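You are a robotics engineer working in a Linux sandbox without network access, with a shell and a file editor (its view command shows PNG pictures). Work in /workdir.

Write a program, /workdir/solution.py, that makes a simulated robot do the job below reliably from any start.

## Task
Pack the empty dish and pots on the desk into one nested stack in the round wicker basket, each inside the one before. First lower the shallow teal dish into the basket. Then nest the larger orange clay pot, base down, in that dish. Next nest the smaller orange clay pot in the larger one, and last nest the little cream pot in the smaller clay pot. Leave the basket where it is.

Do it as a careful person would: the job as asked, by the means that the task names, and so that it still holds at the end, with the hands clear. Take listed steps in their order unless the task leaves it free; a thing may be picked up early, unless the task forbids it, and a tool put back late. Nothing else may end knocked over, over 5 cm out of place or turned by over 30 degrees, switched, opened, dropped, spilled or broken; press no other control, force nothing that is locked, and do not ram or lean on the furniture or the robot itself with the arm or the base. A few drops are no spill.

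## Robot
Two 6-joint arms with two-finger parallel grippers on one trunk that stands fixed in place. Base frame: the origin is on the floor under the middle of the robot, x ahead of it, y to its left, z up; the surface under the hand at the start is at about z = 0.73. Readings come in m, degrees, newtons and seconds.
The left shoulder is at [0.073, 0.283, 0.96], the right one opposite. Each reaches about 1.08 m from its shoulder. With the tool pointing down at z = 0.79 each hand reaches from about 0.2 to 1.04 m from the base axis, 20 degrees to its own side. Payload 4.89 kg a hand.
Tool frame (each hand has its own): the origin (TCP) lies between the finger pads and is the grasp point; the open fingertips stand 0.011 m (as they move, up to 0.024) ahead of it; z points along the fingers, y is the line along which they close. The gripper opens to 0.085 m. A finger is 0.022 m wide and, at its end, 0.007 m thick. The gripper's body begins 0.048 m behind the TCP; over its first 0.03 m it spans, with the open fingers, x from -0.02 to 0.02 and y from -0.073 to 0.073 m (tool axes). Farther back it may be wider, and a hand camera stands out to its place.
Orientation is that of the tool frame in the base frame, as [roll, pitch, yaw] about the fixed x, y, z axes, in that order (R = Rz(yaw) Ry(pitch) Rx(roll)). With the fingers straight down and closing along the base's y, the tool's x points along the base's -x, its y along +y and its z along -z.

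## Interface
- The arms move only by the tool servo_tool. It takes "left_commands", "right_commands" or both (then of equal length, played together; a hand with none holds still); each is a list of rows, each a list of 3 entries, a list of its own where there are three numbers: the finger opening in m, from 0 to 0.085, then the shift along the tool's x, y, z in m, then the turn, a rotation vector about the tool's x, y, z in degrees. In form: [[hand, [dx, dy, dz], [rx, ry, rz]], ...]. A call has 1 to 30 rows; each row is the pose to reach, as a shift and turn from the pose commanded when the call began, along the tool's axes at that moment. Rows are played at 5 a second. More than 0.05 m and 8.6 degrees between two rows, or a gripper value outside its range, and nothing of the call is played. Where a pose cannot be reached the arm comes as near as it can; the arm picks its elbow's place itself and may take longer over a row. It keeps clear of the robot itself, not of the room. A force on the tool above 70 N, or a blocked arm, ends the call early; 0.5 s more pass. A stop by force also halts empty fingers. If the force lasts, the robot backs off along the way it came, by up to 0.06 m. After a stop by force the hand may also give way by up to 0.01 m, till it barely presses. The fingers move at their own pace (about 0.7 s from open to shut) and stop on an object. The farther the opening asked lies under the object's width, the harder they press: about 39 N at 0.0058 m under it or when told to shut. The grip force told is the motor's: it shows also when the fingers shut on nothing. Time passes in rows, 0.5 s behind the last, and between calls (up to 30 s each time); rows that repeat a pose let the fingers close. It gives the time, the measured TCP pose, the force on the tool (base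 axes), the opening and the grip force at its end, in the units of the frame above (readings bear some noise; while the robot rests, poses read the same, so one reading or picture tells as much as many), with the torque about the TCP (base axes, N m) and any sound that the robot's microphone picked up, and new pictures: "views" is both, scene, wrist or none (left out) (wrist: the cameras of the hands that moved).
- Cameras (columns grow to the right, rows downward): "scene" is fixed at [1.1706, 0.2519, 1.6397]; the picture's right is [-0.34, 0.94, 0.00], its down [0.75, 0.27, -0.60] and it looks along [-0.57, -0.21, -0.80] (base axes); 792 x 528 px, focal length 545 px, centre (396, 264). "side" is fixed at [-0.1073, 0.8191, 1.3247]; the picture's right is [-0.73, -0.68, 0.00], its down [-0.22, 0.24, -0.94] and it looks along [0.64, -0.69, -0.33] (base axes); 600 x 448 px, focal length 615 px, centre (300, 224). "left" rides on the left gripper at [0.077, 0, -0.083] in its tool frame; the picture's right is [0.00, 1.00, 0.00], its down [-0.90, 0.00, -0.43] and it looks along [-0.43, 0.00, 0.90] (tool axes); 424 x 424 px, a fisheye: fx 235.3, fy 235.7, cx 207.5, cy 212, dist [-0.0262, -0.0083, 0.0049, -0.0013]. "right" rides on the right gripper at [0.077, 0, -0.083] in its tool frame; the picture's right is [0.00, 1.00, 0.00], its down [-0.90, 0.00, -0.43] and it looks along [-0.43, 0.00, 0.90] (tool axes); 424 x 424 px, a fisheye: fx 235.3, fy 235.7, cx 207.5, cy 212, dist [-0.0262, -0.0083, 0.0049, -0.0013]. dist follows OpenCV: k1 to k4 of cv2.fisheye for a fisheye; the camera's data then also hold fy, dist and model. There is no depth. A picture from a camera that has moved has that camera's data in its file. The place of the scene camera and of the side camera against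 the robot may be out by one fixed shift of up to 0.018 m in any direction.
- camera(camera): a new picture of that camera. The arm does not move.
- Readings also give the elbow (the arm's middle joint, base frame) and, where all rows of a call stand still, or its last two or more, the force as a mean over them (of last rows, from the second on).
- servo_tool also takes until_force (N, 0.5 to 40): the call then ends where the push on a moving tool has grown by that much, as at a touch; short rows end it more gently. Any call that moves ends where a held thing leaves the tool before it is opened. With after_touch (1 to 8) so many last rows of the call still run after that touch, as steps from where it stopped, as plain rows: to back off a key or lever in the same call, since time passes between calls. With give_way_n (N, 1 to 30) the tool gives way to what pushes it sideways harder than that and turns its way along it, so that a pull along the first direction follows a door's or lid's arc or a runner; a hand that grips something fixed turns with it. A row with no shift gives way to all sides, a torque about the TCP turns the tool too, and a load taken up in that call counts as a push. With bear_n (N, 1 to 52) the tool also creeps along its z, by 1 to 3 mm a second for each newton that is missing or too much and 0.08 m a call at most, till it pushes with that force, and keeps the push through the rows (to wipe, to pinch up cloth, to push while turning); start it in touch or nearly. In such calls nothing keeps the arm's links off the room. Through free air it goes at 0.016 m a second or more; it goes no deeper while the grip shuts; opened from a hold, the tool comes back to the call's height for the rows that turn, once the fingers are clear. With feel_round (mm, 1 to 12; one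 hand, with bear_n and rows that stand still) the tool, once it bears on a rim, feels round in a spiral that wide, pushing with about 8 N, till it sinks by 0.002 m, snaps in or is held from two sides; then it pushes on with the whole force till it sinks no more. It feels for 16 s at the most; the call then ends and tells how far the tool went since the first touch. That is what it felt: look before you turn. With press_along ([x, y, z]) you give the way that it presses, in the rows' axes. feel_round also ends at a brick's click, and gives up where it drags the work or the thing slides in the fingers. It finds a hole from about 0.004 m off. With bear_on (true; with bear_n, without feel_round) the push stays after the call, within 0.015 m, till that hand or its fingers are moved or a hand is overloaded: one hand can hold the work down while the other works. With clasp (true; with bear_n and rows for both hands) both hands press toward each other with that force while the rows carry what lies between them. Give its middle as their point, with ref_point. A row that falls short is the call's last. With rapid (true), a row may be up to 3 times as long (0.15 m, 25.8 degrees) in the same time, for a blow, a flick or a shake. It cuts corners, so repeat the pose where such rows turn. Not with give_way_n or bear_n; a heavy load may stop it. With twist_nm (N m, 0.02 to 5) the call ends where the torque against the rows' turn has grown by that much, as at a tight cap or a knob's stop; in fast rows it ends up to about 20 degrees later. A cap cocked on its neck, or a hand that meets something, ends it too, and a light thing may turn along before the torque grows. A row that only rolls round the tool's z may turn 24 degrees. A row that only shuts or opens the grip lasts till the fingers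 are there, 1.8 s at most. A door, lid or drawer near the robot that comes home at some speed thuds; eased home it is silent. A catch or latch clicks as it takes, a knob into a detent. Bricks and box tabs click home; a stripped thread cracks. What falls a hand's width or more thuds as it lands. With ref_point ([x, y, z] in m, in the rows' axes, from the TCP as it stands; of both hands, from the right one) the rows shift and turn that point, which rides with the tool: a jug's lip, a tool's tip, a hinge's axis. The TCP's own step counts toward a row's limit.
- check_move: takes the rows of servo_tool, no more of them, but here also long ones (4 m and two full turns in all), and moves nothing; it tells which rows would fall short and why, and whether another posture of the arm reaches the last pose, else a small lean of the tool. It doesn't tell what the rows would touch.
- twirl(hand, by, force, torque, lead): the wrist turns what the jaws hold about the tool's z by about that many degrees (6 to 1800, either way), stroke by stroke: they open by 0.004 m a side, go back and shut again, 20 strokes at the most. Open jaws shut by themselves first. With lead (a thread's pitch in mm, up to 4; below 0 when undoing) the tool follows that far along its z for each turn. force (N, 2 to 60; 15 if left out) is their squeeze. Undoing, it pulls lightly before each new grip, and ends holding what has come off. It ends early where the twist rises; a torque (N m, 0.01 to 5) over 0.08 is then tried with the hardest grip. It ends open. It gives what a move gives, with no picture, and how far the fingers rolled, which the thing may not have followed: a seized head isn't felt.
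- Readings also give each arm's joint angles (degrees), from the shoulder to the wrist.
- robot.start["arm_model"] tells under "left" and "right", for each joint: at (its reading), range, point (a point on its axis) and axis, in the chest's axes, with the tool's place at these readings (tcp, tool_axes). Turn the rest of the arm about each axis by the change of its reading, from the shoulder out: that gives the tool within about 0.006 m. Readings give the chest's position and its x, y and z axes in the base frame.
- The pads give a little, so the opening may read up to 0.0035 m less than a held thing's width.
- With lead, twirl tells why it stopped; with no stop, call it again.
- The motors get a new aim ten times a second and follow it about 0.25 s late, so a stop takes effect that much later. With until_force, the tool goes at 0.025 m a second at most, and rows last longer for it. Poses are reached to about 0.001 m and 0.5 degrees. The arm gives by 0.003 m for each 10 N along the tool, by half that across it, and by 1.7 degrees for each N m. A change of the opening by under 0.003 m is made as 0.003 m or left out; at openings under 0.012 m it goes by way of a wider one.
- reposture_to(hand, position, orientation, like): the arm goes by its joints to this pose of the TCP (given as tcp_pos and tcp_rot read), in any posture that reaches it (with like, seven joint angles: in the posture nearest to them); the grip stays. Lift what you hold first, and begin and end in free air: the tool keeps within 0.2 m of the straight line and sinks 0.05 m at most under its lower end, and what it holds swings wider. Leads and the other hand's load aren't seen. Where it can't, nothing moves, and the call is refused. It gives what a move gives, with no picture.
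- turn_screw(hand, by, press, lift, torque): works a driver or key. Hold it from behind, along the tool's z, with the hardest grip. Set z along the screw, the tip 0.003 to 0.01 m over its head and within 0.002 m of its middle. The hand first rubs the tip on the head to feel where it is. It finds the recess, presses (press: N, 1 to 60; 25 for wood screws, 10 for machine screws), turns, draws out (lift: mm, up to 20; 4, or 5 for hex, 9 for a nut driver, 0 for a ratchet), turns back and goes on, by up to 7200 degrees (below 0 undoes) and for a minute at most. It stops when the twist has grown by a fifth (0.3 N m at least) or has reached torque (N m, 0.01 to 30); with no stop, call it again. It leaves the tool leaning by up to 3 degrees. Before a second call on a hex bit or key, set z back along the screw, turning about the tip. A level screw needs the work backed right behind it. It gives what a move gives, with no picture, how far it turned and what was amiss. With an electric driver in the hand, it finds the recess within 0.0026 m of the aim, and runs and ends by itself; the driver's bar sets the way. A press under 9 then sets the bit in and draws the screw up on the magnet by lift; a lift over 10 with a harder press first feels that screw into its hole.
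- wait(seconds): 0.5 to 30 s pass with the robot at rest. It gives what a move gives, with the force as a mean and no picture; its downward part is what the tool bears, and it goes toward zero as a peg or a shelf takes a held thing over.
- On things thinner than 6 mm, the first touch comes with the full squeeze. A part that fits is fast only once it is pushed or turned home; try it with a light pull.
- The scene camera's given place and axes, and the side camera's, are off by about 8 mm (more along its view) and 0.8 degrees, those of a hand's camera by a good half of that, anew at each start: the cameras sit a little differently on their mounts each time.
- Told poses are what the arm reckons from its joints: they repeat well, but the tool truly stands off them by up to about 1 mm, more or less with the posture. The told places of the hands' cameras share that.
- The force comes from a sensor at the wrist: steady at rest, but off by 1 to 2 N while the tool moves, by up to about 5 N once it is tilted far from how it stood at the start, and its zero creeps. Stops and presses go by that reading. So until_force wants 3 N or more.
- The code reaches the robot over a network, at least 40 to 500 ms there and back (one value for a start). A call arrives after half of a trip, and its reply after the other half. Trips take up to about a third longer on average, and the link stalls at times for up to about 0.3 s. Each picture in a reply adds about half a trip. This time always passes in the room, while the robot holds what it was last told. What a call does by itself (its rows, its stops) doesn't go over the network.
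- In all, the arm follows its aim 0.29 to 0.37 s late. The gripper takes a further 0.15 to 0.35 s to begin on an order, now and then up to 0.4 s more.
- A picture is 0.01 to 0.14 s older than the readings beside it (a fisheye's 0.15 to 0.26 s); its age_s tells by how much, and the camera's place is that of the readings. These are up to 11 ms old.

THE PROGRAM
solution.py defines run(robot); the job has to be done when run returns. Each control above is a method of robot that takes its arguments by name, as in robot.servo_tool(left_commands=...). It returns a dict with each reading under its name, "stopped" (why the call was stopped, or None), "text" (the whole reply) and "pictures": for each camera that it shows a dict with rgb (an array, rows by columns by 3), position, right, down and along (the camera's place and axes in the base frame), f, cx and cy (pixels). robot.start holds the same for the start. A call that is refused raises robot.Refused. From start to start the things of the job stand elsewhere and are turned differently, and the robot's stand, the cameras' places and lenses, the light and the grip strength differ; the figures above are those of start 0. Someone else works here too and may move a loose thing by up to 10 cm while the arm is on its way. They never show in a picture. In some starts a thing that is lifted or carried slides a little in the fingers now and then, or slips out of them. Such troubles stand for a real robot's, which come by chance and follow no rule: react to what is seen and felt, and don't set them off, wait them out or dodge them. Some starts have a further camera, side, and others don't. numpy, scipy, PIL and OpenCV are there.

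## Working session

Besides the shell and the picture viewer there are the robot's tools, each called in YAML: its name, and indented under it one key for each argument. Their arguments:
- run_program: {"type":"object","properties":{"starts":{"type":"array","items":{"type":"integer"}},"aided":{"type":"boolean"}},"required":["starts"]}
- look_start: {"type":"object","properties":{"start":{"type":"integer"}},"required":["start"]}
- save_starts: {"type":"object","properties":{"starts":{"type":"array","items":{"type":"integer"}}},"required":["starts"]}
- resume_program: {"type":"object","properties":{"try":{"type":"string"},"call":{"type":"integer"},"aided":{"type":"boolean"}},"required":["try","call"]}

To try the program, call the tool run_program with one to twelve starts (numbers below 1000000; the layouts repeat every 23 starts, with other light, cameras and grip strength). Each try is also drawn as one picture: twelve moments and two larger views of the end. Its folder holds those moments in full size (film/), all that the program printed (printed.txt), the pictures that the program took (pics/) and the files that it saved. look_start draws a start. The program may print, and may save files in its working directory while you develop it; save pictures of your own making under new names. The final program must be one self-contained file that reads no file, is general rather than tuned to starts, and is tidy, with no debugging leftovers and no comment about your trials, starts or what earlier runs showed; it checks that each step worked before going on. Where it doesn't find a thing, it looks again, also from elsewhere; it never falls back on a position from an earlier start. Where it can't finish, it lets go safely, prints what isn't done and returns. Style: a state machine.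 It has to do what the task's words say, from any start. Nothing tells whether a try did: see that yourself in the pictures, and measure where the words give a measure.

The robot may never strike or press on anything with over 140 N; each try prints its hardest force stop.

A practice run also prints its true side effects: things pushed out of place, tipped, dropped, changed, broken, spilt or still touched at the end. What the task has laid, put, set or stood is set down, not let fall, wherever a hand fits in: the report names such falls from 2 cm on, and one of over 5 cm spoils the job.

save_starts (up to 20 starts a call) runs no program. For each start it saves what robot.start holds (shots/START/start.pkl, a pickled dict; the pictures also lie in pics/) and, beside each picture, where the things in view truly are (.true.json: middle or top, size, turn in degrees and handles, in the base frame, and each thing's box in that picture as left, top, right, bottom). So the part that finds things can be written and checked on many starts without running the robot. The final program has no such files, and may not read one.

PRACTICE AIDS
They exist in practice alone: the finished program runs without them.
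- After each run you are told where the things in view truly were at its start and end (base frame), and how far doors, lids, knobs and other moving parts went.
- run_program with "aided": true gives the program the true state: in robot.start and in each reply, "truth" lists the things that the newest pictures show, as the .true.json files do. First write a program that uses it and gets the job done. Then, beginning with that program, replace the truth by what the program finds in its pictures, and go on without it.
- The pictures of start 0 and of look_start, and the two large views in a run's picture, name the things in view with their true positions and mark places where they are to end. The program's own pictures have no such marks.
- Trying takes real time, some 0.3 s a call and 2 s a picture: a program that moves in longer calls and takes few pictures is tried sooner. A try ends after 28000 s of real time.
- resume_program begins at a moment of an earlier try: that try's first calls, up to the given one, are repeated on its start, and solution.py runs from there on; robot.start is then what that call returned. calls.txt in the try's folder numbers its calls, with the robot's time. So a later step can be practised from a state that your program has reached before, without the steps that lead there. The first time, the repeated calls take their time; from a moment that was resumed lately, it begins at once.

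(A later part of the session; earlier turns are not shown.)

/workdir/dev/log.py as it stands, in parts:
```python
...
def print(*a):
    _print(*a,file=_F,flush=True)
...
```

```bash
cd /workdir; cat > /tmp/ends.py <<'EOF'
import sys,glob
from PIL import Image,ImageDraw
ds=sorted(glob.glob(f'runs/{sys.argv[1]}_*'))
W,H=400,300
S=Image.new('RGB',(W*4,H*((len(ds)+3)//4)))
for i,d in enumerate(ds):
    im=Image.open(sorted(glob.glob(d+'/film/*.png'))[-1]).convert('RGB'); w,h=im.size
    im=im.crop((int(w*.35),int(h*.33),int(w*.95),int(h*1.0))).resize((W,H),Image.LANCZOS)
    ImageDraw.Draw(im).text((4,4),d.split('_')[-1],fill='white'); S.paste(im,(W*(i%4),H*(i//4)))
S.save(f'dev/out/ends_{sys.argv[1]}.png')
EOF
python3 /tmp/ends.py 030; ls runs/030_start201/pics | tr '\n' ' '; python3 - <<'EOF'
import glob
from PIL import Image
fs=sorted(glob.glob('/workdir/runs/030_start201/pics/*.png')); print(len(fs))
fs=fs[-8:]
S=Image.new('RGB',(424*4,424*2))
for i,f in enumerate(fs): S.paste(Image.open(f).convert('RGB'),(424*(i%4),424*(i//4)))
S.save('/workdir/dev/out/slip201.png'); print(fs)
EOF
```

```text
000_left.json 000_left.png 000_right.json 000_right.png 000_scene.json 000_scene.png 000_side.json 000_side.png 004_left.json 004_left.png 006_left.json 006_left.png 009_left.json 009_left.png 011_left.json 011_left.png 015_right.json 015_right.png 018_right.json 018_right.png 020_right.json 020_right.png 023_right.json 023_right.png 027_left.json 027_left.png 029_left.json 029_left.png 034_left.json 034_left.png 037_left.json 037_left.png 041_left.json 041_left.png 046_left.json 046_left.png 051_right.json 051_right.png 053_right.json 053_right.png 058_right.json 058_right.png 061_right.json 061_right.png 069_right.json 069_right.png 071_right.json 071_right.png 073_right.json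 073_right.png 078_right.json 078_right.png 081_right.json 081_right.png 088_right.json 088_right.png 091_right.json 091_right.png 093_right.json 093_right.png 098_right.json 098_right.png 103_right.json 103_right.png 106_right.json 106_right.png 108_right.json 108_right.png 113_right.json 113_right.png 115_right.json 115_right.png 122_right.json 122_right.png 37
['/workdir/runs/030_start201/pics/093_right.png', '/workdir/runs/030_start201/pics/098_right.png', '/workdir/runs/030_start201/pics/103_right.png', '/workdir/runs/030_start201/pics/106_right.png', '/workdir/runs/030_start201/pics/108_right.png', '/workdir/runs/030_start201/pics/113_right.png', '/workdir/runs/030_start201/pics/115_right.png', '/workdir/runs/030_start201/pics/122_right.png']
```

View /workdir/dev/out/ends_030.png

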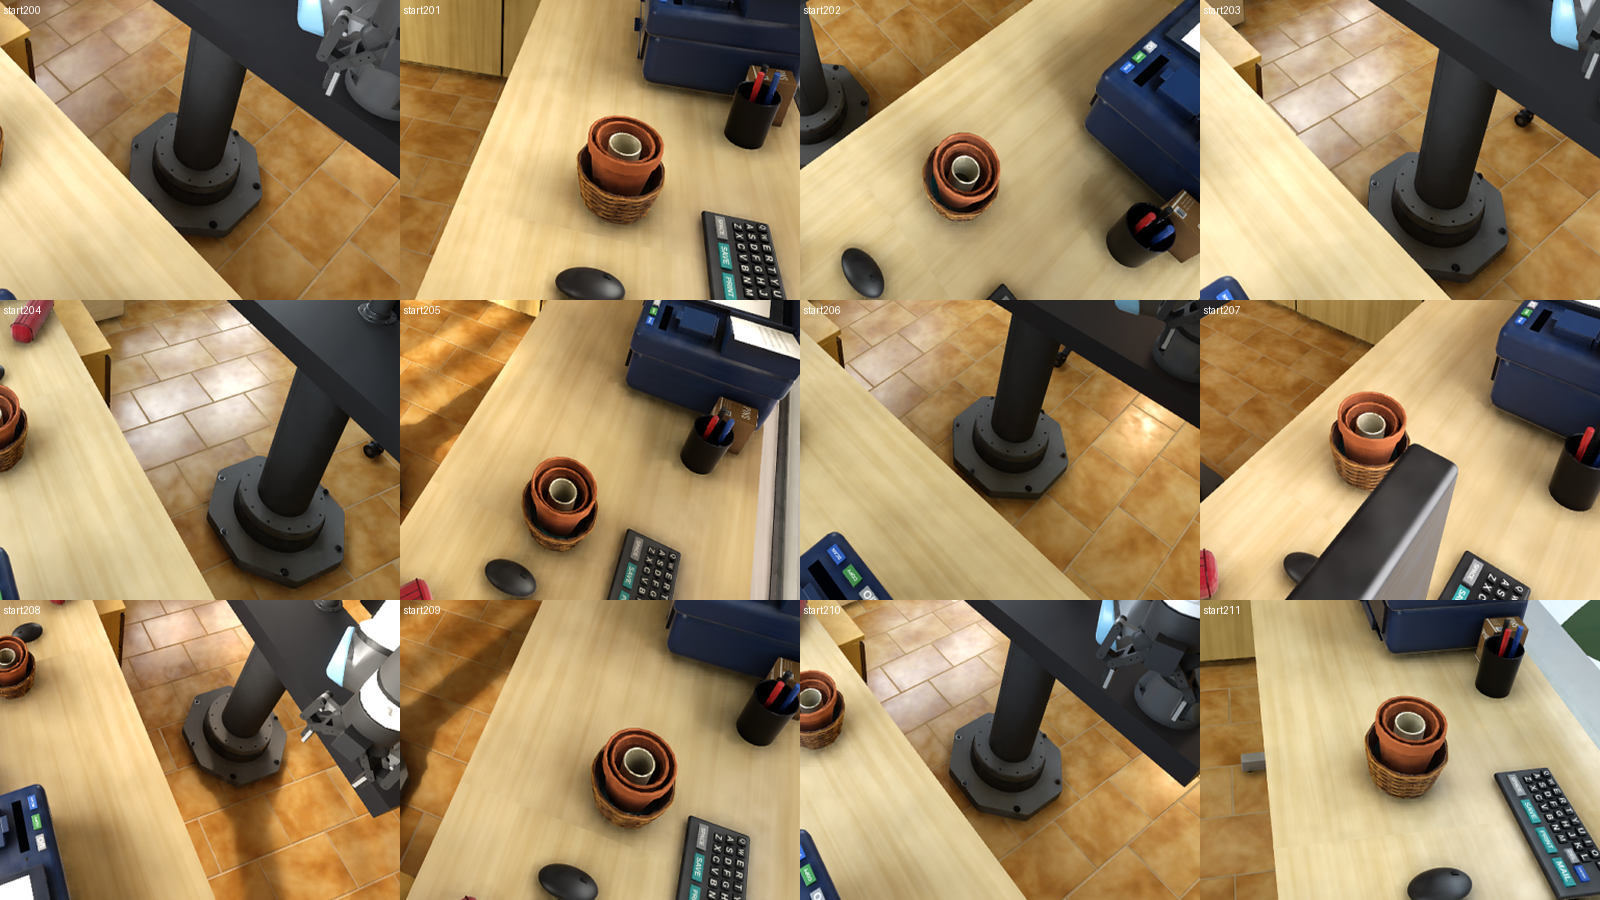

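View /workdir/dev/out/slip201.png

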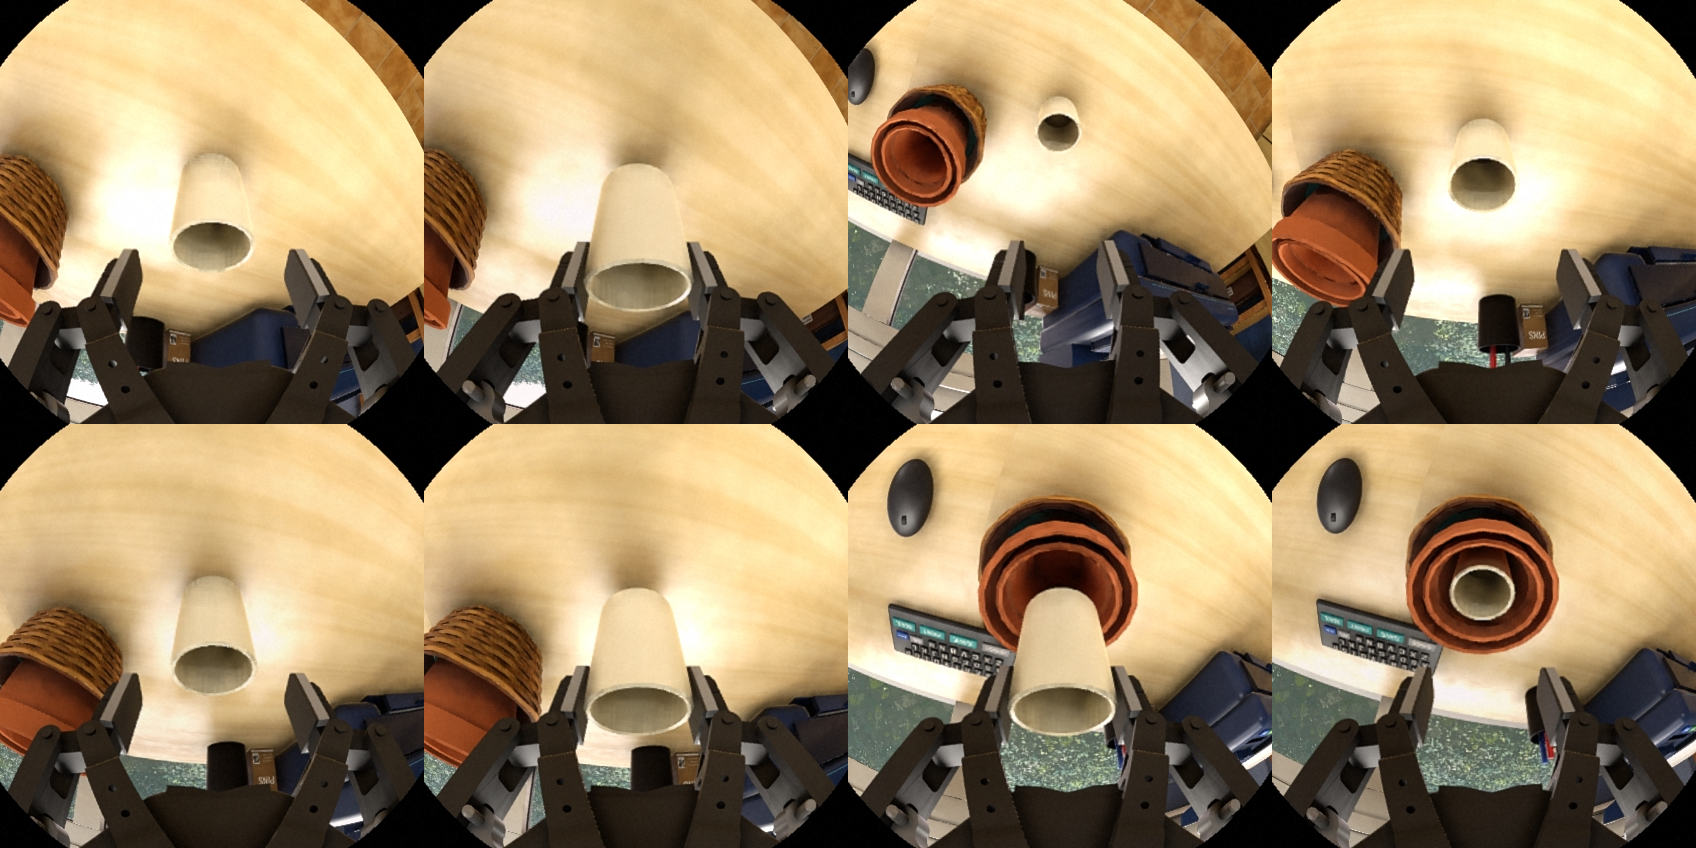

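run_program:
  starts: [212,213,214,215,216,217,218,219,220,221,222]

```text
start 212: the program ran to its end; ended at 181 s after 86 calls; force stops 0; side effects: none; picture: runs/031_start212/film.png
truly, at the start (base frame, m): sorting dish middle [0.762, 0.329, 0.748], turned -90.0 degrees; wicker pot middle [0.846, -0.023, 0.766], turned -78.0 degrees; clay flower pot middle [0.617, -0.248, 0.781], turned -18.0 degrees; clay flower pot middle [0.6, 0.319, 0.771], turned -20.0 degrees; brush pot middle [0.602, -0.025, 0.765], turned 147.0 degrees; printer power key middle [0.857, 0.36, 0.922], slid to -0.0 (shut 0.0, open 0.002); printer copy key middle [0.857, 0.324, 0.922], slid to -0.0 (shut 0.0, open 0.002); printer scan key middle [0.857, 0.288, 0.922], slid to -0.0 (shut 0.0, open 0.002); ink hatch middle [0.946, 0.315, 0.936], turned to -0.0 degrees (shut 0.0, open 95.0); computer mouse middle [0.779, -0.274, 0.747], turned -86.0 degrees; printer output flap middle [0.836, 0.485, 0.814], turned to 0.0 degrees (shut 0.0, open 90.0); pencil case middle [0.61, -0.44, 0.759]
truly, at the end (base frame, m): sorting dish middle [0.844, -0.025, 0.753], turned -148.0 degrees; wicker pot middle [0.844, -0.025, 0.766], turned -76.0 degrees; clay flower pot middle [0.845, -0.023, 0.801], turned 14.0 degrees; clay flower pot middle [0.845, -0.023, 0.798], turned -31.0 degrees; brush pot middle [0.845, -0.023, 0.799], turned 148.0 degrees; pencil case middle [0.61, -0.44, 0.759]
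truly, parts that move: printer power key slides from 0 (shut) to 2 (open) mm: -0 at the start, -0 to -0 on the way, -0 at the end; printer copy key slides from 0 (shut) to 2 (open) mm: -0 at the start, -0 to -0 on the way, -0 at the end; printer scan key slides from 0 (shut) to 2 (open) mm: -0 at the start, -0 to -0 on the way, -0 at the end; ink hatch turns from 0 (shut) to 95 (open) degrees: -0 at the start, -0 to -0 on the way, -0 at the end; printer output flap turns from 0 (shut) to 90 (open) degrees: 0 at the start, 0 to 0 on the way, 0 at the end; keyboard space key slides from 0 (shut) to 2 (open) mm: -0 at the start, -0 to -0 on the way, -0 at the end; keyboard z key slides from 0 (shut) to 2 (open) mm: -0 at the start, -0 to -0 on the way, -0 at the end; keyboard print key slides from 0 (shut) to 2 (open) mm: -0 at the start, -0 to -0 on the way, -0 at the end
All are nested in the basket.

start 213: the program ran to its end; ended at 211 s after 88 calls; force stops 0; side effects: none; picture: runs/031_start213/film.png
truly, at the start (base frame, m): sorting dish middle [0.703, 0.128, 0.748], turned -15.0 degrees; wicker pot middle [0.869, -0.052, 0.766], turned -108.0 degrees; clay flower pot middle [0.71, -0.18, 0.781], turned -90.0 degrees; clay flower pot middle [0.742, 0.398, 0.771], turned -154.0 degrees; brush pot middle [0.671, -0.022, 0.765], turned -33.0 degrees; printer scan key middle [0.957, 0.338, 0.922], slid to -0.0 (shut 0.0, open 0.002); printer copy key middle [0.957, 0.374, 0.922], slid to -0.0 (shut 0.0, open 0.002); printer power key middle [0.957, 0.41, 0.922], slid to -0.0 (shut 0.0, open 0.002); pencil case middle [0.71, -0.39, 0.759]; ink hatch middle [1.046, 0.365, 0.936], turned to -0.0 degrees (shut 0.0, open 95.0);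 printer output flap middle [0.936, 0.535, 0.814], turned to 0.0 degrees (shut 0.0, open 90.0); computer mouse middle [0.879, -0.224, 0.747], turned -86.0 degrees
truly, at the end (base frame, m): sorting dish middle [0.87, -0.056, 0.753], turned -46.0 degrees; wicker pot middle [0.87, -0.056, 0.766], turned -107.0 degrees; clay flower pot middle [0.87, -0.056, 0.801], turned -93.0 degrees; clay flower pot middle [0.87, -0.057, 0.808], turned -148.0 degrees; brush pot middle [0.869, -0.056, 0.809], turned -27.0 degrees; pencil case middle [0.71, -0.39, 0.759]
truly, parts that move: printer scan key slides from 0 (shut) to 2 (open) mm: -0 at the start, -0 to -0 on the way, -0 at the end; printer copy key slides from 0 (shut) to 2 (open) mm: -0 at the start, -0 to -0 on the way, -0 at the end; printer power key slides from 0 (shut) to 2 (open) mm: -0 at the start, -0 to -0 on the way, -0 at the end; ink hatch turns from 0 (shut) to 95 (open) degrees: -0 at the start, -0 to -0 on the way, -0 at the end; printer output flap turns from 0 (shut) to 90 (open) degrees: 0 at the start, 0 to 0 on the way, 0 at the end; keyboard mail key slides from 0 (shut) to 2 (open) mm: -0 at the start, -0 to -0 on the way, -0 at the end; keyboard print key slides from 0 (shut) to 2 (open) mm: -0 at the start, -0 to -0 on the way, -0 at the end; keyboard space key slides from 0 (shut) to 2 (open) mm: -0 at the start, -0 to -0 on the way, -0 at the end
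All are nested in the basket.

start 214: the program ran to its end; ended at 176 s after 86 calls; force stops 0; side effects: none; picture: runs/031_start214/film.png
truly, at the start (base frame, m): sorting dish middle [0.914, 0.224, 0.748], turned 23.0 degrees; wicker pot middle [0.713, 0.053, 0.766], turned -95.0 degrees; clay flower pot middle [0.597, -0.158, 0.781], turned 75.0 degrees; clay flower pot middle [0.726, 0.363, 0.771], turned -105.0 degrees; brush pot middle [0.591, -0.022, 0.765], turned 119.0 degrees; printer scan key middle [0.857, 0.388, 0.922], slid to -0.0 (shut 0.0, open 0.002); printer copy key middle [0.857, 0.424, 0.922], slid to -0.0 (shut 0.0, open 0.002); printer power key middle [0.857, 0.46, 0.922], slid to -0.0 (shut 0.0, open 0.002); ink hatch middle [0.946, 0.415, 0.936], turned to -0.0 degrees (shut 0.0, open 95.0); pencil case middle [0.61, -0.34, 0.759]; computer mouse middle [0.779, -0.174, 0.747], turned -86.0 degrees
truly, at the end (base frame, m): sorting dish middle [0.71, 0.05, 0.753], turned 25.0 degrees; wicker pot middle [0.71, 0.05, 0.766], turned -93.0 degrees; clay flower pot middle [0.711, 0.049, 0.801], turned 101.0 degrees; clay flower pot middle [0.711, 0.049, 0.798], turned -124.0 degrees; brush pot middle [0.711, 0.049, 0.799], turned 132.0 degrees; pencil case middle [0.61, -0.34, 0.759]; jotter middle [0.68, -0.555, 0.749], turned -89.0 degrees; diary middle [0.68, -0.555, 0.736], turned -91.0 degrees
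truly, parts that move: printer scan key slides from 0 (shut) to 2 (open) mm: -0 at the start, -0 to -0 on the way, -0 at the end; printer copy key slides from 0 (shut) to 2 (open) mm: -0 at the start, -0 to -0 on the way, -0 at the end; printer power key slides from 0 (shut) to 2 (open) mm: -0 at the start, -0 to -0 on the way, -0 at the end; ink hatch turns from 0 (shut) to 95 (open) degrees: -0 at the start, -0 to -0 on the way, -0 at the end; keyboard space key slides from 0 (shut) to 2 (open) mm: -0 at the start, -0 to -0 on the way, -0 at the end; keyboard save key slides from 0 (shut) to 2 (open) mm: -0 at the start, -0 to -0 on the way, -0 at the end; keyboard z key slides from 0 (shut) to 2 (open) mm: -0 at the start, -0 to -0 on the way, -0 at the end; keyboard x key slides from 0 (shut) to 2 (open) mm: -0 at the start, -0 to -0 on the way, -0 at the end
All are nested in the basket.

start 215: the program ran to its end; ended at 209 s after 89 calls; force stops 0; side effects: none; picture: runs/031_start215/film.png
truly, at the start (base frame, m): sorting dish middle [0.707, 0.347, 0.748], turned -5.0 degrees; wicker pot middle [0.851, -0.001, 0.766], turned 160.0 degrees; clay flower pot middle [0.66, -0.18, 0.781], turned -90.0 degrees; clay flower pot middle [0.634, 0.178, 0.771], turned -7.0 degrees; brush pot middle [0.616, -0.054, 0.765], turned 90.0 degrees; printer copy key middle [0.907, 0.374, 0.922], slid to -0.0 (shut 0.0, open 0.002); printer power key middle [0.907, 0.41, 0.922], slid to -0.0 (shut 0.0, open 0.002); printer scan key middle [0.907, 0.338, 0.922], slid to -0.0 (shut 0.0, open 0.002); pencil case middle [0.66, -0.39, 0.759]; printer output flap middle [0.886, 0.535, 0.814], turned to 0.0 degrees (shut 0.0, open 90.0); ink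 hatch middle [0.996, 0.365, 0.936], turned to -0.0 degrees (shut 0.0, open 95.0)
truly, at the end (base frame, m): sorting dish middle [0.851, 0.0, 0.753], turned -9.0 degrees; wicker pot middle [0.85, 0.0, 0.766], turned 160.0 degrees; clay flower pot middle [0.851, 0.002, 0.801], turned -82.0 degrees; clay flower pot middle [0.851, 0.001, 0.798], turned -37.0 degrees; brush pot middle [0.852, 0.001, 0.799], turned 99.0 degrees; pencil case middle [0.66, -0.39, 0.759]
truly, parts that move: printer copy key slides from 0 (shut) to 2 (open) mm: -0 at the start, -0 to -0 on the way, -0 at the end; printer power key slides from 0 (shut) to 2 (open) mm: -0 at the start, -0 to -0 on the way, -0 at the end; printer scan key slides from 0 (shut) to 2 (open) mm: -0 at the start, -0 to -0 on the way, -0 at the end; printer output flap turns from 0 (shut) to 90 (open) degrees: 0 at the start, 0 to 0 on the way, 0 at the end; ink hatch turns from 0 (shut) to 95 (open) degrees: -0 at the start, -0 to -0 on the way, -0 at the end; keyboard space key slides from 0 (shut) to 2 (open) mm: -0 at the start, -0 to -0 on the way, -0 at the end; keyboard save key slides from 0 (shut) to 2 (open) mm: -0 at the start, -0 to -0 on the way, -0 at the end; keyboard z key slides from 0 (shut) to 2 (open) mm: -0 at the start, -0 to -0 on the way, -0 at the end
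larger clay pot: it has been moved
All are nested in the basket.

start 216: the program ran to its end; ended at 189 s after 91 calls; force stops 0; side effects: none; picture: runs/031_start216/film.png
truly, at the start (base frame, m): sorting dish middle [0.873, 0.094, 0.748], turned -156.0 degrees; wicker pot middle [0.853, -0.087, 0.766], turned -174.0 degrees; clay flower pot middle [0.687, -0.282, 0.781], turned 175.0 degrees; clay flower pot middle [0.706, 0.209, 0.771], turned -87.0 degrees; brush pot middle [0.657, -0.115, 0.765], turned -164.0 degrees; pencil case middle [0.66, -0.44, 0.759]; computer mouse middle [0.829, -0.274, 0.747], turned -86.0 degrees; printer scan key middle [0.907, 0.288, 0.922], slid to -0.0 (shut 0.0, open 0.002)
truly, at the end (base frame, m): sorting dish middle [0.855, -0.095, 0.753], turned -126.0 degrees; wicker pot middle [0.855, -0.095, 0.766], turned -171.0 degrees; clay flower pot middle [0.856, -0.095, 0.801], turned -172.0 degrees; clay flower pot middle [0.856, -0.095, 0.798], turned -127.0 degrees; brush pot middle [0.855, -0.095, 0.799], turned -172.0 degrees; pencil case middle [0.66, -0.44, 0.759]
truly, parts that move: printer scan key slides from 0 (shut) to 2 (open) mm: -0 at the start, -0 to -0 on the way, -0 at the end; printer copy key slides from 0 (shut) to 2 (open) mm: -0 at the start, -0 to -0 on the way, -0 at the end; printer power key slides from 0 (shut) to 2 (open) mm: -0 at the start, -0 to -0 on the way, -0 at the end; ink hatch turns from 0 (shut) to 95 (open) degrees: -0 at the start, -0 to -0 on the way, -0 at the end; printer output flap turns from 0 (shut) to 90 (open) degrees: 0 at the start, 0 to 0 on the way, 0 at the end; keyboard space key slides from 0 (shut) to 2 (open) mm: -0 at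 the start, -0 to -0 on the way, -0 at the end; keyboard z key slides from 0 (shut) to 2 (open) mm: -0 at the start, -0 to -0 on the way, -0 at the end; keyboard print key slides from 0 (shut) to 2 (open) mm: -0 at the start, -0 to -0 on the way, -0 at the end
teal dish: it has been moved
All are nested in the basket.

start 217: the program ran to its end; ended at 201 s after 91 calls; force stops 0; side effects: none; picture: runs/031_start217/film.png
truly, at the start (base frame, m): sorting dish middle [0.918, 0.163, 0.748], turned -122.0 degrees; wicker pot middle [0.723, -0.001, 0.766], turned 70.0 degrees; clay flower pot middle [0.625, -0.195, 0.781], turned -29.0 degrees; clay flower pot middle [0.62, 0.246, 0.771], turned 136.0 degrees; brush pot middle [0.588, 0.082, 0.765], turned -33.0 degrees; pencil case middle [0.61, -0.39, 0.759]; computer mouse middle [0.779, -0.224, 0.747], turned -86.0 degrees; printer scan key middle [0.857, 0.338, 0.922], slid to -0.0 (shut 0.0, open 0.002); printer copy key middle [0.857, 0.374, 0.922], slid to -0.0 (shut 0.0, open 0.002); printer power key middle [0.857, 0.41, 0.922], slid to -0.0 (shut 0.0, open 0.002)
truly, at the end (base frame, m): sorting dish middle [0.721, -0.004, 0.753], turned -126.0 degrees; wicker pot middle [0.721, -0.003, 0.766], turned 71.0 degrees; clay flower pot middle [0.722, -0.004, 0.801], turned -26.0 degrees; clay flower pot middle [0.722, -0.004, 0.798], turned 109.0 degrees; brush pot middle [0.722, -0.004, 0.799], turned -29.0 degrees; pencil case middle [0.61, -0.39, 0.759]; jotter middle [0.68, -0.605, 0.749], turned -89.0 degrees; diary middle [0.68, -0.605, 0.736], turned -91.0 degrees
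truly, parts that move: printer scan key slides from 0 (shut) to 2 (open) mm: -0 at the start, -0 to -0 on the way, -0 at the end; printer copy key slides from 0 (shut) to 2 (open) mm: -0 at the start, -0 to -0 on the way, -0 at the end; printer power key slides from 0 (shut) to 2 (open) mm: -0 at the start, -0 to -0 on the way, -0 at the end; ink hatch turns from 0 (shut) to 95 (open) degrees: -0 at the start, -0 to -0 on the way, -0 at the end; printer output flap turns from 0 (shut) to 90 (open) degrees: 0 at the start, 0 to 0 on the way, 0 at the end; keyboard space key slides from 0 (shut) to 2 (open) mm: -0 at the start, -0 to -0 on the way, -0 at the end; keyboard save key slides from 0 (shut) to 2 (open) mm: -0 at the start, -0 to -0 on the way, -0 at the end; keyboard print key slides from 0 (shut) to 2 (open) mm: -0 at the start, -0 to -0 on the way, -0 at the end
smaller clay pot: it has been moved
All are nested in the basket.

start 218: the program ran to its end; ended at 212 s after 88 calls; force stops 0; side effects: none; picture: runs/031_start218/film.png
truly, at the start (base frame, m): sorting dish middle [0.812, 0.121, 0.748], turned -135.0 degrees; wicker pot middle [0.881, -0.082, 0.766], turned -66.0 degrees; clay flower pot middle [0.649, -0.049, 0.781], turned -82.0 degrees; clay flower pot middle [0.798, 0.333, 0.771], turned 18.0 degrees; brush pot middle [0.671, 0.121, 0.765], turned -32.0 degrees
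truly, at the end (base frame, m): sorting dish middle [0.885, -0.092, 0.753], turned -125.0 degrees; wicker pot middle [0.884, -0.091, 0.766], turned -64.0 degrees; clay flower pot middle [0.885, -0.09, 0.801], turned -96.0 degrees; clay flower pot middle [0.885, -0.092, 0.807], turned 46.0 degrees; brush pot middle [0.885, -0.091, 0.808], turned -45.0 degrees; pencil case middle [0.66, -0.39, 0.759]
truly, parts that move: printer scan key slides from 0 (shut) to 2 (open) mm: -0 at the start, -0 to -0 on the way, -0 at the end; printer copy key slides from 0 (shut) to 2 (open) mm: -0 at the start, -0 to -0 on the way, -0 at the end; printer power key slides from 0 (shut) to 2 (open) mm: -0 at the start, -0 to -0 on the way, -0 at the end; ink hatch turns from 0 (shut) to 95 (open) degrees: -0 at the start, -0 to -0 on the way, -0 at the end; printer output flap turns from 0 (shut) to 90 (open) degrees: 0 at the start, 0 to 0 on the way, 0 at the end; keyboard space key slides from 0 (shut) to 2 (open) mm: -0 at the start, -0 to -0 on the way, -0 at the end; keyboard save key slides from 0 (shut) to 2 (open) mm: -0 at the start, -0 to -0 on the way, -0 at the end; keyboard z key slides from 0 (shut) to 2 (open) mm: -0 at the start, -0 to -0 on the way, -0 at the end
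All are nested in the basket.

start 219: the program ran to its end; ended at 213 s after 92 calls; force stops 0; side effects: none; picture: runs/031_start219/film.png
truly, at the start (base frame, m): sorting dish middle [0.884, 0.133, 0.748], turned 57.0 degrees; wicker pot middle [0.816, -0.054, 0.766], turned 93.0 degrees; clay flower pot middle [0.591, -0.176, 0.781], turned -87.0 degrees; clay flower pot middle [0.649, 0.247, 0.771], turned 166.0 degrees; brush pot middle [0.729, 0.098, 0.765], turned 31.0 degrees; printer scan key middle [0.857, 0.288, 0.922], slid to -0.0 (shut 0.0, open 0.002); printer copy key middle [0.857, 0.324, 0.922], slid to -0.0 (shut 0.0, open 0.002); printer power key middle [0.857, 0.36, 0.922], slid to -0.0 (shut 0.0, open 0.002); computer mouse middle [0.779, -0.274, 0.747], turned -86.0 degrees; pencil case middle [0.61, -0.44, 0.759]
truly, at the end (base frame, m): sorting dish middle [0.814, -0.046, 0.753], turned 27.0 degrees; wicker pot middle [0.814, -0.048, 0.766], turned 92.0 degrees; clay flower pot middle [0.815, -0.046, 0.801], turned -76.0 degrees; clay flower pot middle [0.814, -0.046, 0.808], turned 158.0 degrees; brush pot middle [0.814, -0.045, 0.809], turned 41.0 degrees; pencil case middle [0.61, -0.44, 0.759]
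truly, parts that move: printer scan key slides from 0 (shut) to 2 (open) mm: -0 at the start, -0 to -0 on the way, -0 at the end; printer copy key slides from 0 (shut) to 2 (open) mm: -0 at the start, -0 to -0 on the way, -0 at the end; printer power key slides from 0 (shut) to 2 (open) mm: -0 at the start, -0 to -0 on the way, -0 at the end; ink hatch turns from 0 (shut) to 95 (open) degrees: -0 at the start, -0 to -0 on the way, -0 at the end; printer output flap turns from 0 (shut) to 90 (open) degrees: 0 at the start, 0 to 0 on the way, 0 at the end; keyboard space key slides from 0 (shut) to 2 (open) mm: -0 at the start, -0 to -0 on the way, -0 at the end; keyboard z key slides from 0 (shut) to 2 (open) mm: -0 at the start, -0 to -0 on the way, -0 at the end; keyboard print key slides from 0 (shut) to 2 (open) mm: -0 at the start, -0 to -0 on the way, -0 at the end
teal dish: it has been moved
All are nested in the basket.

start 220: the program ran to its end; ended at 204 s after 88 calls; force stops 0; side effects: none; picture: runs/031_start220/film.png
truly, at the start (base frame, m): sorting dish middle [0.882, 0.162, 0.748], turned -149.0 degrees; wicker pot middle [0.869, -0.02, 0.766], turned 12.0 degrees; clay flower pot middle [0.64, -0.117, 0.781], turned 6.0 degrees; clay flower pot middle [0.755, 0.343, 0.771], turned -45.0 degrees; brush pot middle [0.69, 0.153, 0.765], turned -85.0 degrees; printer scan key middle [0.907, 0.338, 0.922], slid to -0.0 (shut 0.0, open 0.002); printer copy key middle [0.907, 0.374, 0.922], slid to -0.0 (shut 0.0, open 0.002); printer power key middle [0.907, 0.41, 0.922], slid to -0.0 (shut 0.0, open 0.002); ink hatch middle [0.996, 0.365, 0.936], turned to -0.0 degrees (shut 0.0, open 95.0); pencil case middle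 [0.66, -0.39, 0.759]
truly, at the end (base frame, m): sorting dish middle [0.868, -0.021, 0.753], turned -130.0 degrees; wicker pot middle [0.868, -0.022, 0.766], turned 13.0 degrees; clay flower pot middle [0.869, -0.02, 0.801], turned -11.0 degrees; clay flower pot middle [0.871, -0.019, 0.808], turned -118.0 degrees; brush pot middle [0.872, -0.018, 0.809], turned -92.0 degrees; pencil case middle [0.66, -0.39, 0.759]
truly, parts that move: printer scan key slides from 0 (shut) to 2 (open) mm: -0 at the start, -0 to -0 on the way, -0 at the end; printer copy key slides from 0 (shut) to 2 (open) mm: -0 at the start, -0 to -0 on the way, -0 at the end; printer power key slides from 0 (shut) to 2 (open) mm: -0 at the start, -0 to -0 on the way, -0 at the end; ink hatch turns from 0 (shut) to 95 (open) degrees: -0 at the start, -0 to -0 on the way, -0 at the end; printer output flap turns from 0 (shut) to 90 (open) degrees: 0 at the start, 0 to 0 on the way, 0 at the end; keyboard space key slides from 0 (shut) to 2 (open) mm: -0 at the start, -0 to -0 on the way, -0 at the end; keyboard save key slides from 0 (shut) to 2 (open) mm: -0 at the start, -0 to -0 on the way, -0 at the end; keyboard z key slides from 0 (shut) to 2 (open) mm: -0 at the start, -0 to -0 on the way, -0 at the end
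All are nested in the basket.

start 221: the program ran to its end; ended at 198 s after 92 calls; force stops 0; side effects: none; picture: runs/031_start221/film.png
truly, at the start (base frame, m): sorting dish middle [0.669, 0.258, 0.748], turned -73.0 degrees; wicker pot middle [0.775, -0.088, 0.766], turned -103.0 degrees; clay flower pot middle [0.61, -0.18, 0.781], turned -90.0 degrees; clay flower pot middle [0.654, 0.415, 0.771], turned -96.0 degrees; brush pot middle [0.67, 0.053, 0.765], turned 92.0 degrees; printer scan key middle [0.857, 0.338, 0.922], slid to -0.0 (shut 0.0, open 0.002); printer copy key middle [0.857, 0.374, 0.922], slid to -0.0 (shut 0.0, open 0.002); printer power key middle [0.857, 0.41, 0.922], slid to -0.0 (shut 0.0, open 0.002); pencil case middle [0.61, -0.39, 0.759]; ink hatch middle [0.946, 0.365, 0.936], turned to -0.0 degrees (shut 0.0, open 95.0)
truly, at the end (base frame, m): sorting dish middle [0.776, -0.087, 0.753], turned -98.0 degrees; wicker pot middle [0.776, -0.089, 0.766], turned -103.0 degrees; clay flower pot middle [0.776, -0.088, 0.801], turned -77.0 degrees; clay flower pot middle [0.778, -0.089, 0.807], turned -129.0 degrees; brush pot middle [0.778, -0.089, 0.809], turned 76.0 degrees; pencil case middle [0.61, -0.39, 0.759]; jotter middle [0.68, -0.605, 0.749], turned -89.0 degrees; diary middle [0.68, -0.605, 0.736], turned -91.0 degrees
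truly, parts that move: printer scan key slides from 0 (shut) to 2 (open) mm: -0 at the start, -0 to -0 on the way, -0 at the end; printer copy key slides from 0 (shut) to 2 (open) mm: -0 at the start, -0 to -0 on the way, -0 at the end; printer power key slides from 0 (shut) to 2 (open) mm: -0 at the start, -0 to -0 on the way, -0 at the end; ink hatch turns from 0 (shut) to 95 (open) degrees: -0 at the start, -0 to -0 on the way, -0 at the end; printer output flap turns from 0 (shut) to 90 (open) degrees: 0 at the start, 0 to 0 on the way, 0 at the end; keyboard space key slides from 0 (shut) to 2 (open) mm: -0 at the start, -0 to -0 on the way, -0 at the end; keyboard z key slides from 0 (shut) to 2 (open) mm: -0 at the start, -0 to -0 on the way, -0 at the end; keyboard save key slides from 0 (shut) to 2 (open) mm: -0 at the start, -0 to -0 on the way, -0 at the end
All are nested in the basket.

start 222: the program ran to its end; ended at 186 s after 85 calls; force stops 0; side effects: none; picture: runs/031_start222/film.png
truly, at the start (base frame, m): sorting dish middle [0.759, 0.231, 0.748], turned -101.0 degrees; wicker pot middle [0.818, 0.063, 0.766], turned 165.0 degrees; clay flower pot middle [0.687, -0.12, 0.781], turned -20.0 degrees; clay flower pot middle [0.688, 0.398, 0.771], turned -110.0 degrees; brush pot middle [0.645, 0.078, 0.765], turned -49.0 degrees; printer scan key middle [0.907, 0.388, 0.922], slid to -0.0 (shut 0.0, open 0.002); printer copy key middle [0.907, 0.424, 0.922], slid to -0.0 (shut 0.0, open 0.002); printer power key middle [0.907, 0.46, 0.922], slid to -0.0 (shut 0.0, open 0.002); ink hatch middle [0.996, 0.415, 0.936], turned to -0.0 degrees (shut 0.0, open 95.0); printer output flap middle [0.886, 0.585, 0.814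], turned to 0.0 degrees (shut 0.0, open 90.0)
truly, at the end (base frame, m): sorting dish middle [0.816, 0.058, 0.753], turned -66.0 degrees; wicker pot middle [0.816, 0.058, 0.766], turned 164.0 degrees; clay flower pot middle [0.817, 0.057, 0.801], turned -9.0 degrees; clay flower pot middle [0.817, 0.057, 0.798], turned -144.0 degrees; brush pot middle [0.816, 0.056, 0.799], turned -43.0 degrees; pencil case middle [0.66, -0.34, 0.759]
truly, parts that move: printer scan key slides from 0 (shut) to 2 (open) mm: -0 at the start, -0 to -0 on the way, -0 at the end; printer copy key slides from 0 (shut) to 2 (open) mm: -0 at the start, -0 to -0 on the way, -0 at the end; printer power key slides from 0 (shut) to 2 (open) mm: -0 at the start, -0 to -0 on the way, -0 at the end; ink hatch turns from 0 (shut) to 95 (open) degrees: -0 at the start, -0 to -0 on the way, -0 at the end; printer output flap turns from 0 (shut) to 90 (open) degrees: 0 at the start, 0 to 0 on the way, 0 at the end; keyboard space key slides from 0 (shut) to 2 (open) mm: -0 at the start, -0 to -0 on the way, -0 at the end; keyboard save key slides from 0 (shut) to 2 (open) mm: -0 at the start, -0 to -0 on the way, -0 at the end; keyboard z key slides from 0 (shut) to 2 (open) mm: -0 at the start, -0 to -0 on the way, -0 at the end
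All are nested in the basket.
```

```bash
cd /workdir; cat > /tmp/ends.py <<'EOF'
import sys,glob
from PIL import Image,ImageDraw
ds=sorted(glob.glob(f'runs/{sys.argv[1]}_*'))
W,H=400,266
S=Image.new('RGB',((W+H)*3,H*((len(ds)+2)//3)))
for i,d in enumerate(ds):
    im=Image.open(sorted(glob.glob(d+'/film/*.png'))[-1]).convert('RGB').resize((W,H),Image.LANCZOS)
    ImageDraw.Draw(im).text((4,4),d.split('_')[-1],fill='white')
    hand=Image.open(sorted(glob.glob(d+'/pics/*.png'))[-1]).convert('RGB').crop((80,30,346,296))
    x,y=(W+H)*(i%3),H*(i//3); S.paste(im,(x,y)); S.paste(hand,(x+W,y))
S.save(f'dev/out/ends_{sys.argv[1]}.png')
EOF
python3 /tmp/ends.py 030
```

```text
(no output)
```

View /workdir/dev/out/ends_030.png

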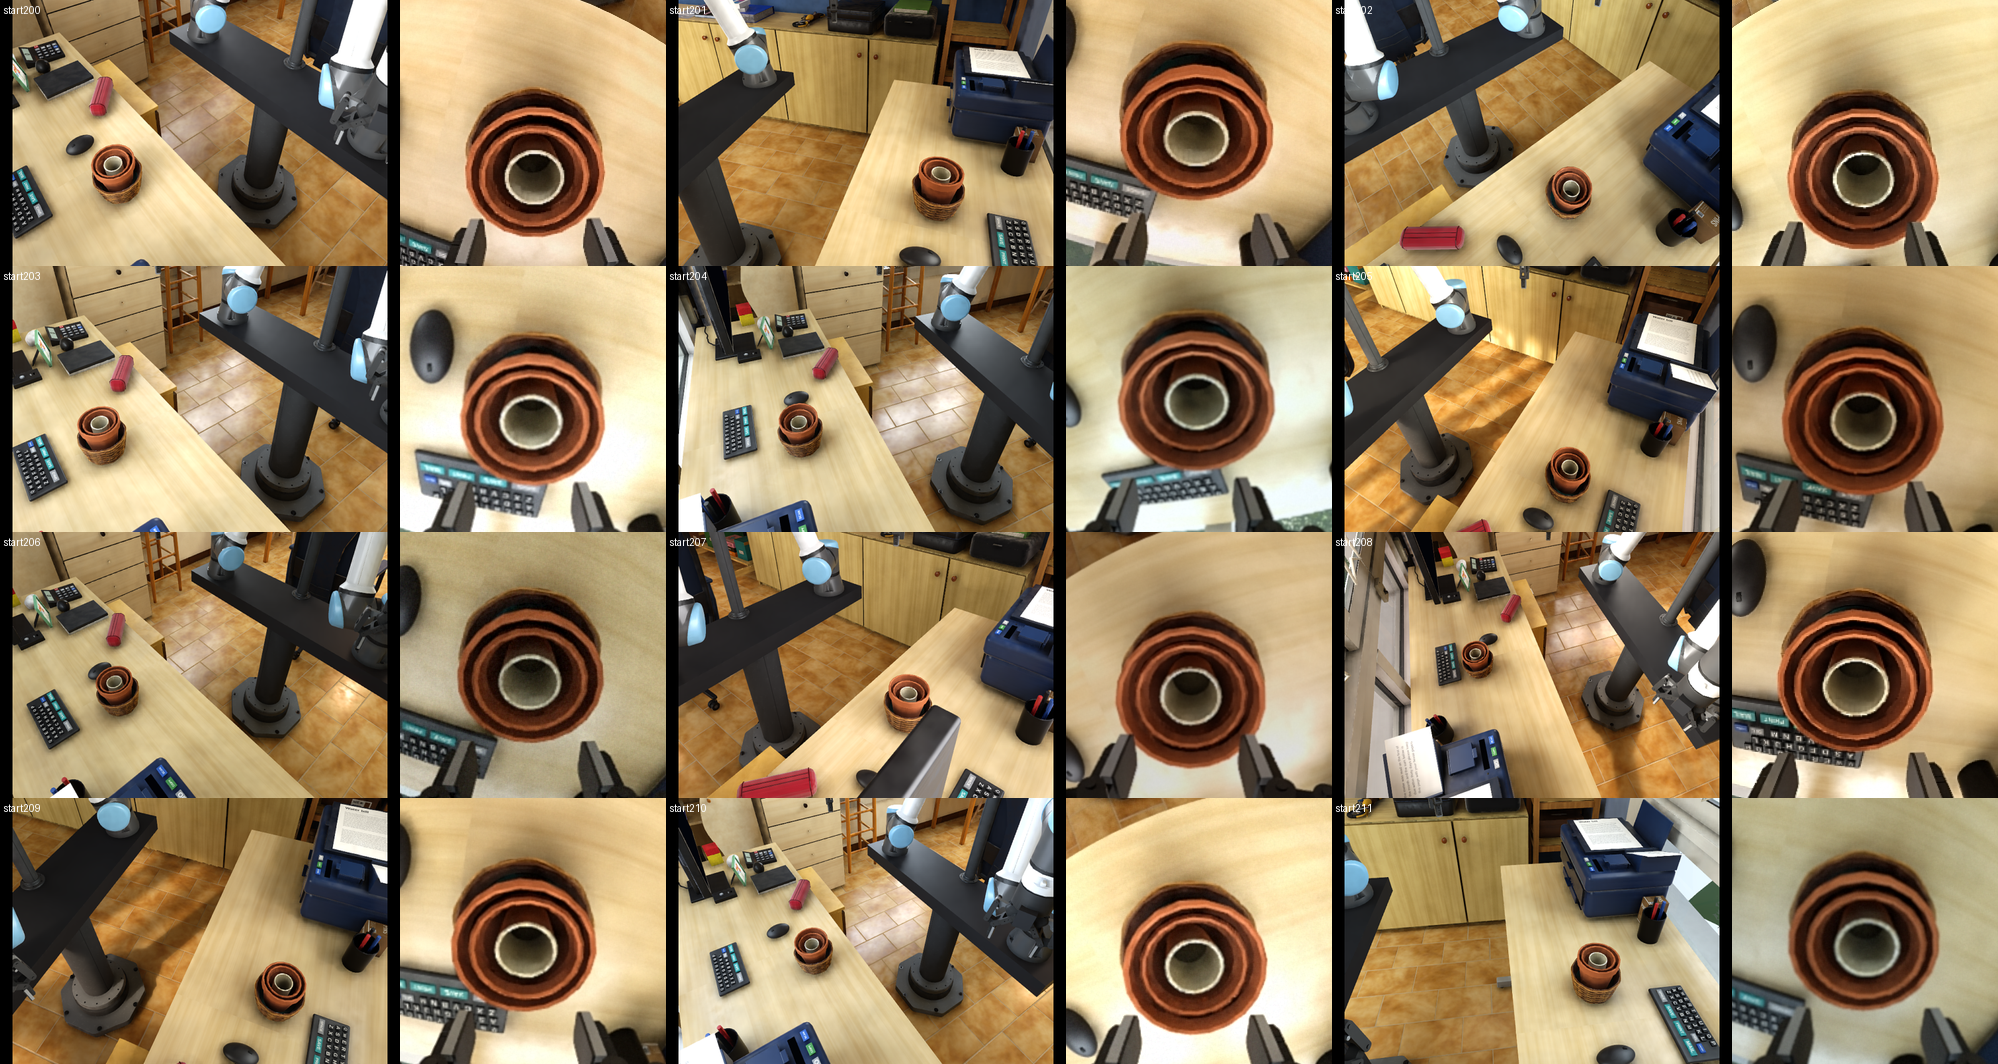

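```bash
cd /workdir; python3 /tmp/ends.py 031; md5sum solution.py runs/03[01]_*/solution.py | cut -c1-32 | sort | uniq -c; grep -H -v "All are nested" runs/03[01]_*/printed.txt
```

```text
     24 32a19951349f43c1e221dacb7618661e
runs/030_start201/printed.txt:cream pot: it is not in the fingers
runs/030_start202/printed.txt:larger clay pot: the larger clay pot is not seen where it should be
runs/030_start205/printed.txt:teal dish: it has been moved
runs/030_start207/printed.txt:teal dish: it has been moved
runs/030_start208/printed.txt:teal dish: it has been moved
runs/031_start215/printed.txt:larger clay pot: it has been moved
runs/031_start216/printed.txt:teal dish: it has been moved
runs/031_start217/printed.txt:smaller clay pot: it has been moved
runs/031_start219/printed.txt:teal dish: it has been moved
```

View /workdir/dev/out/ends_031.png

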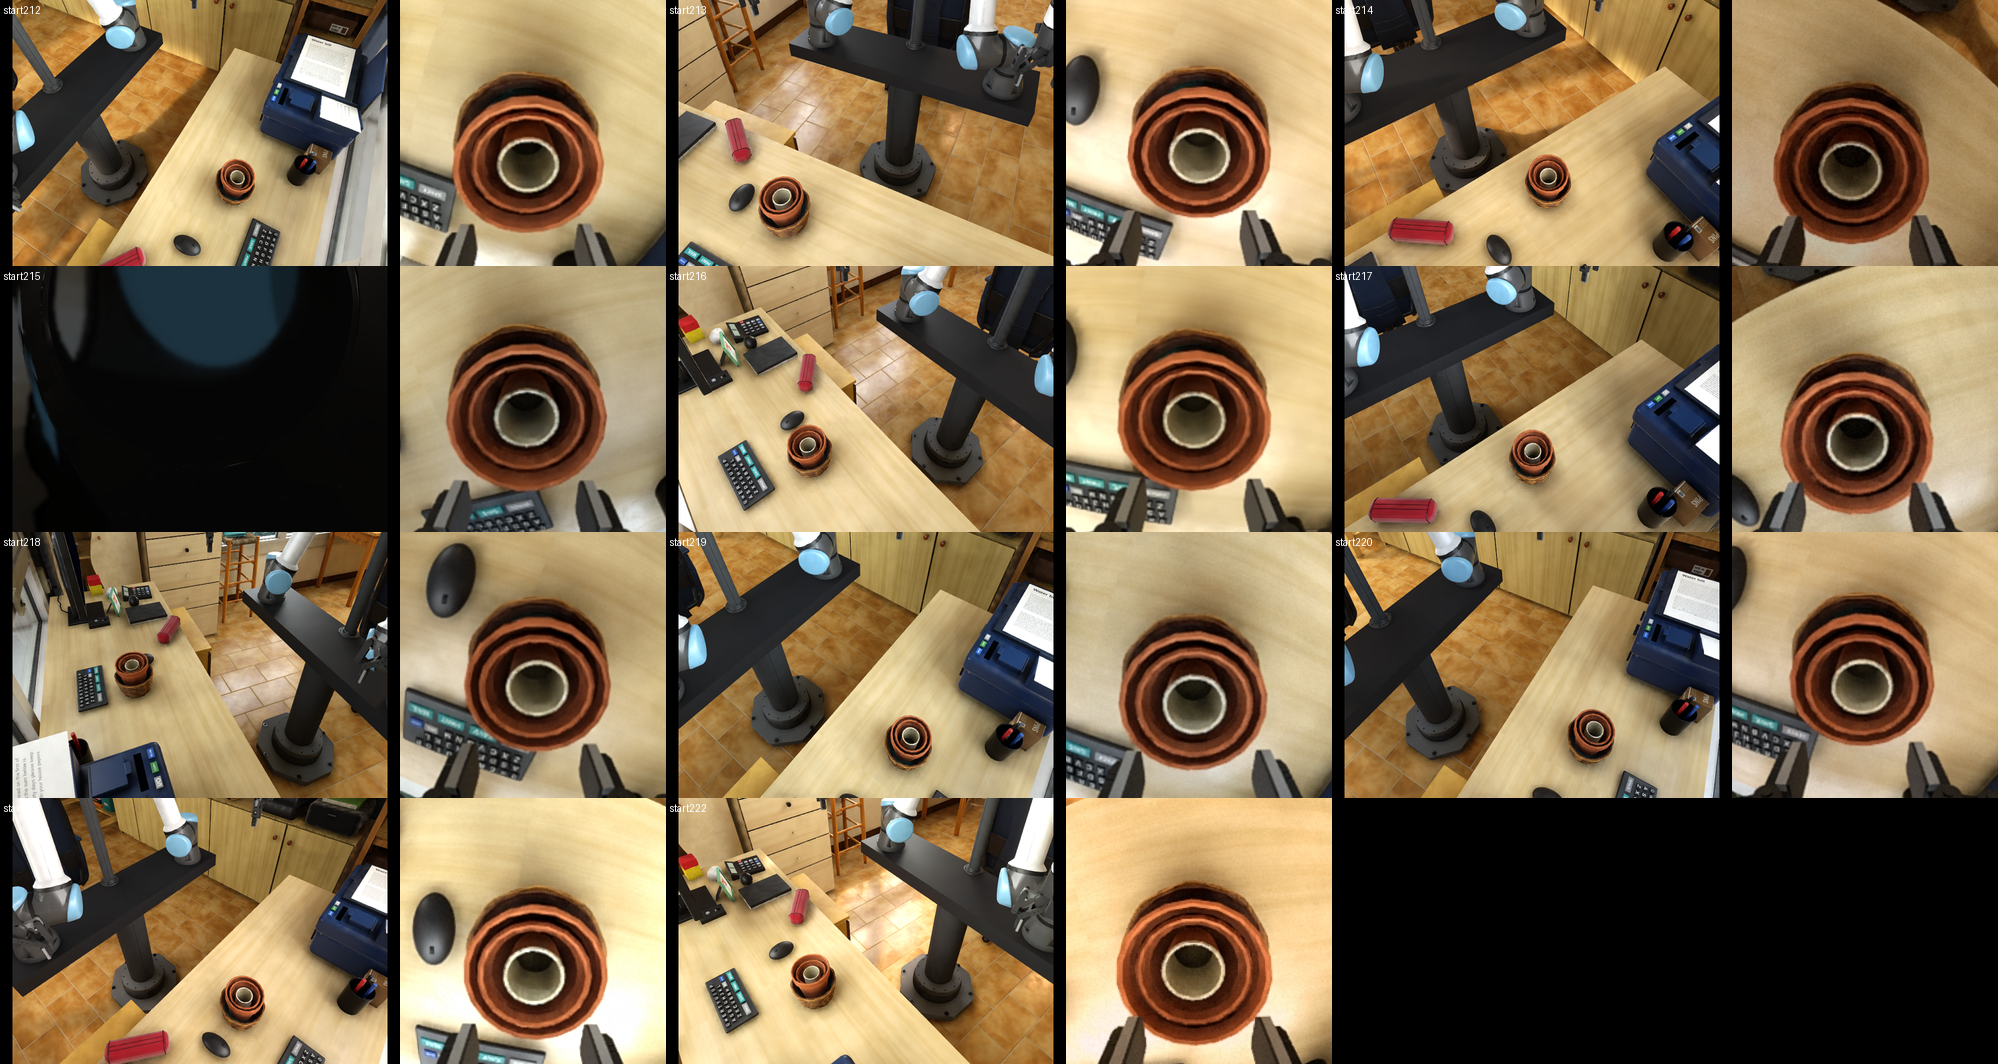

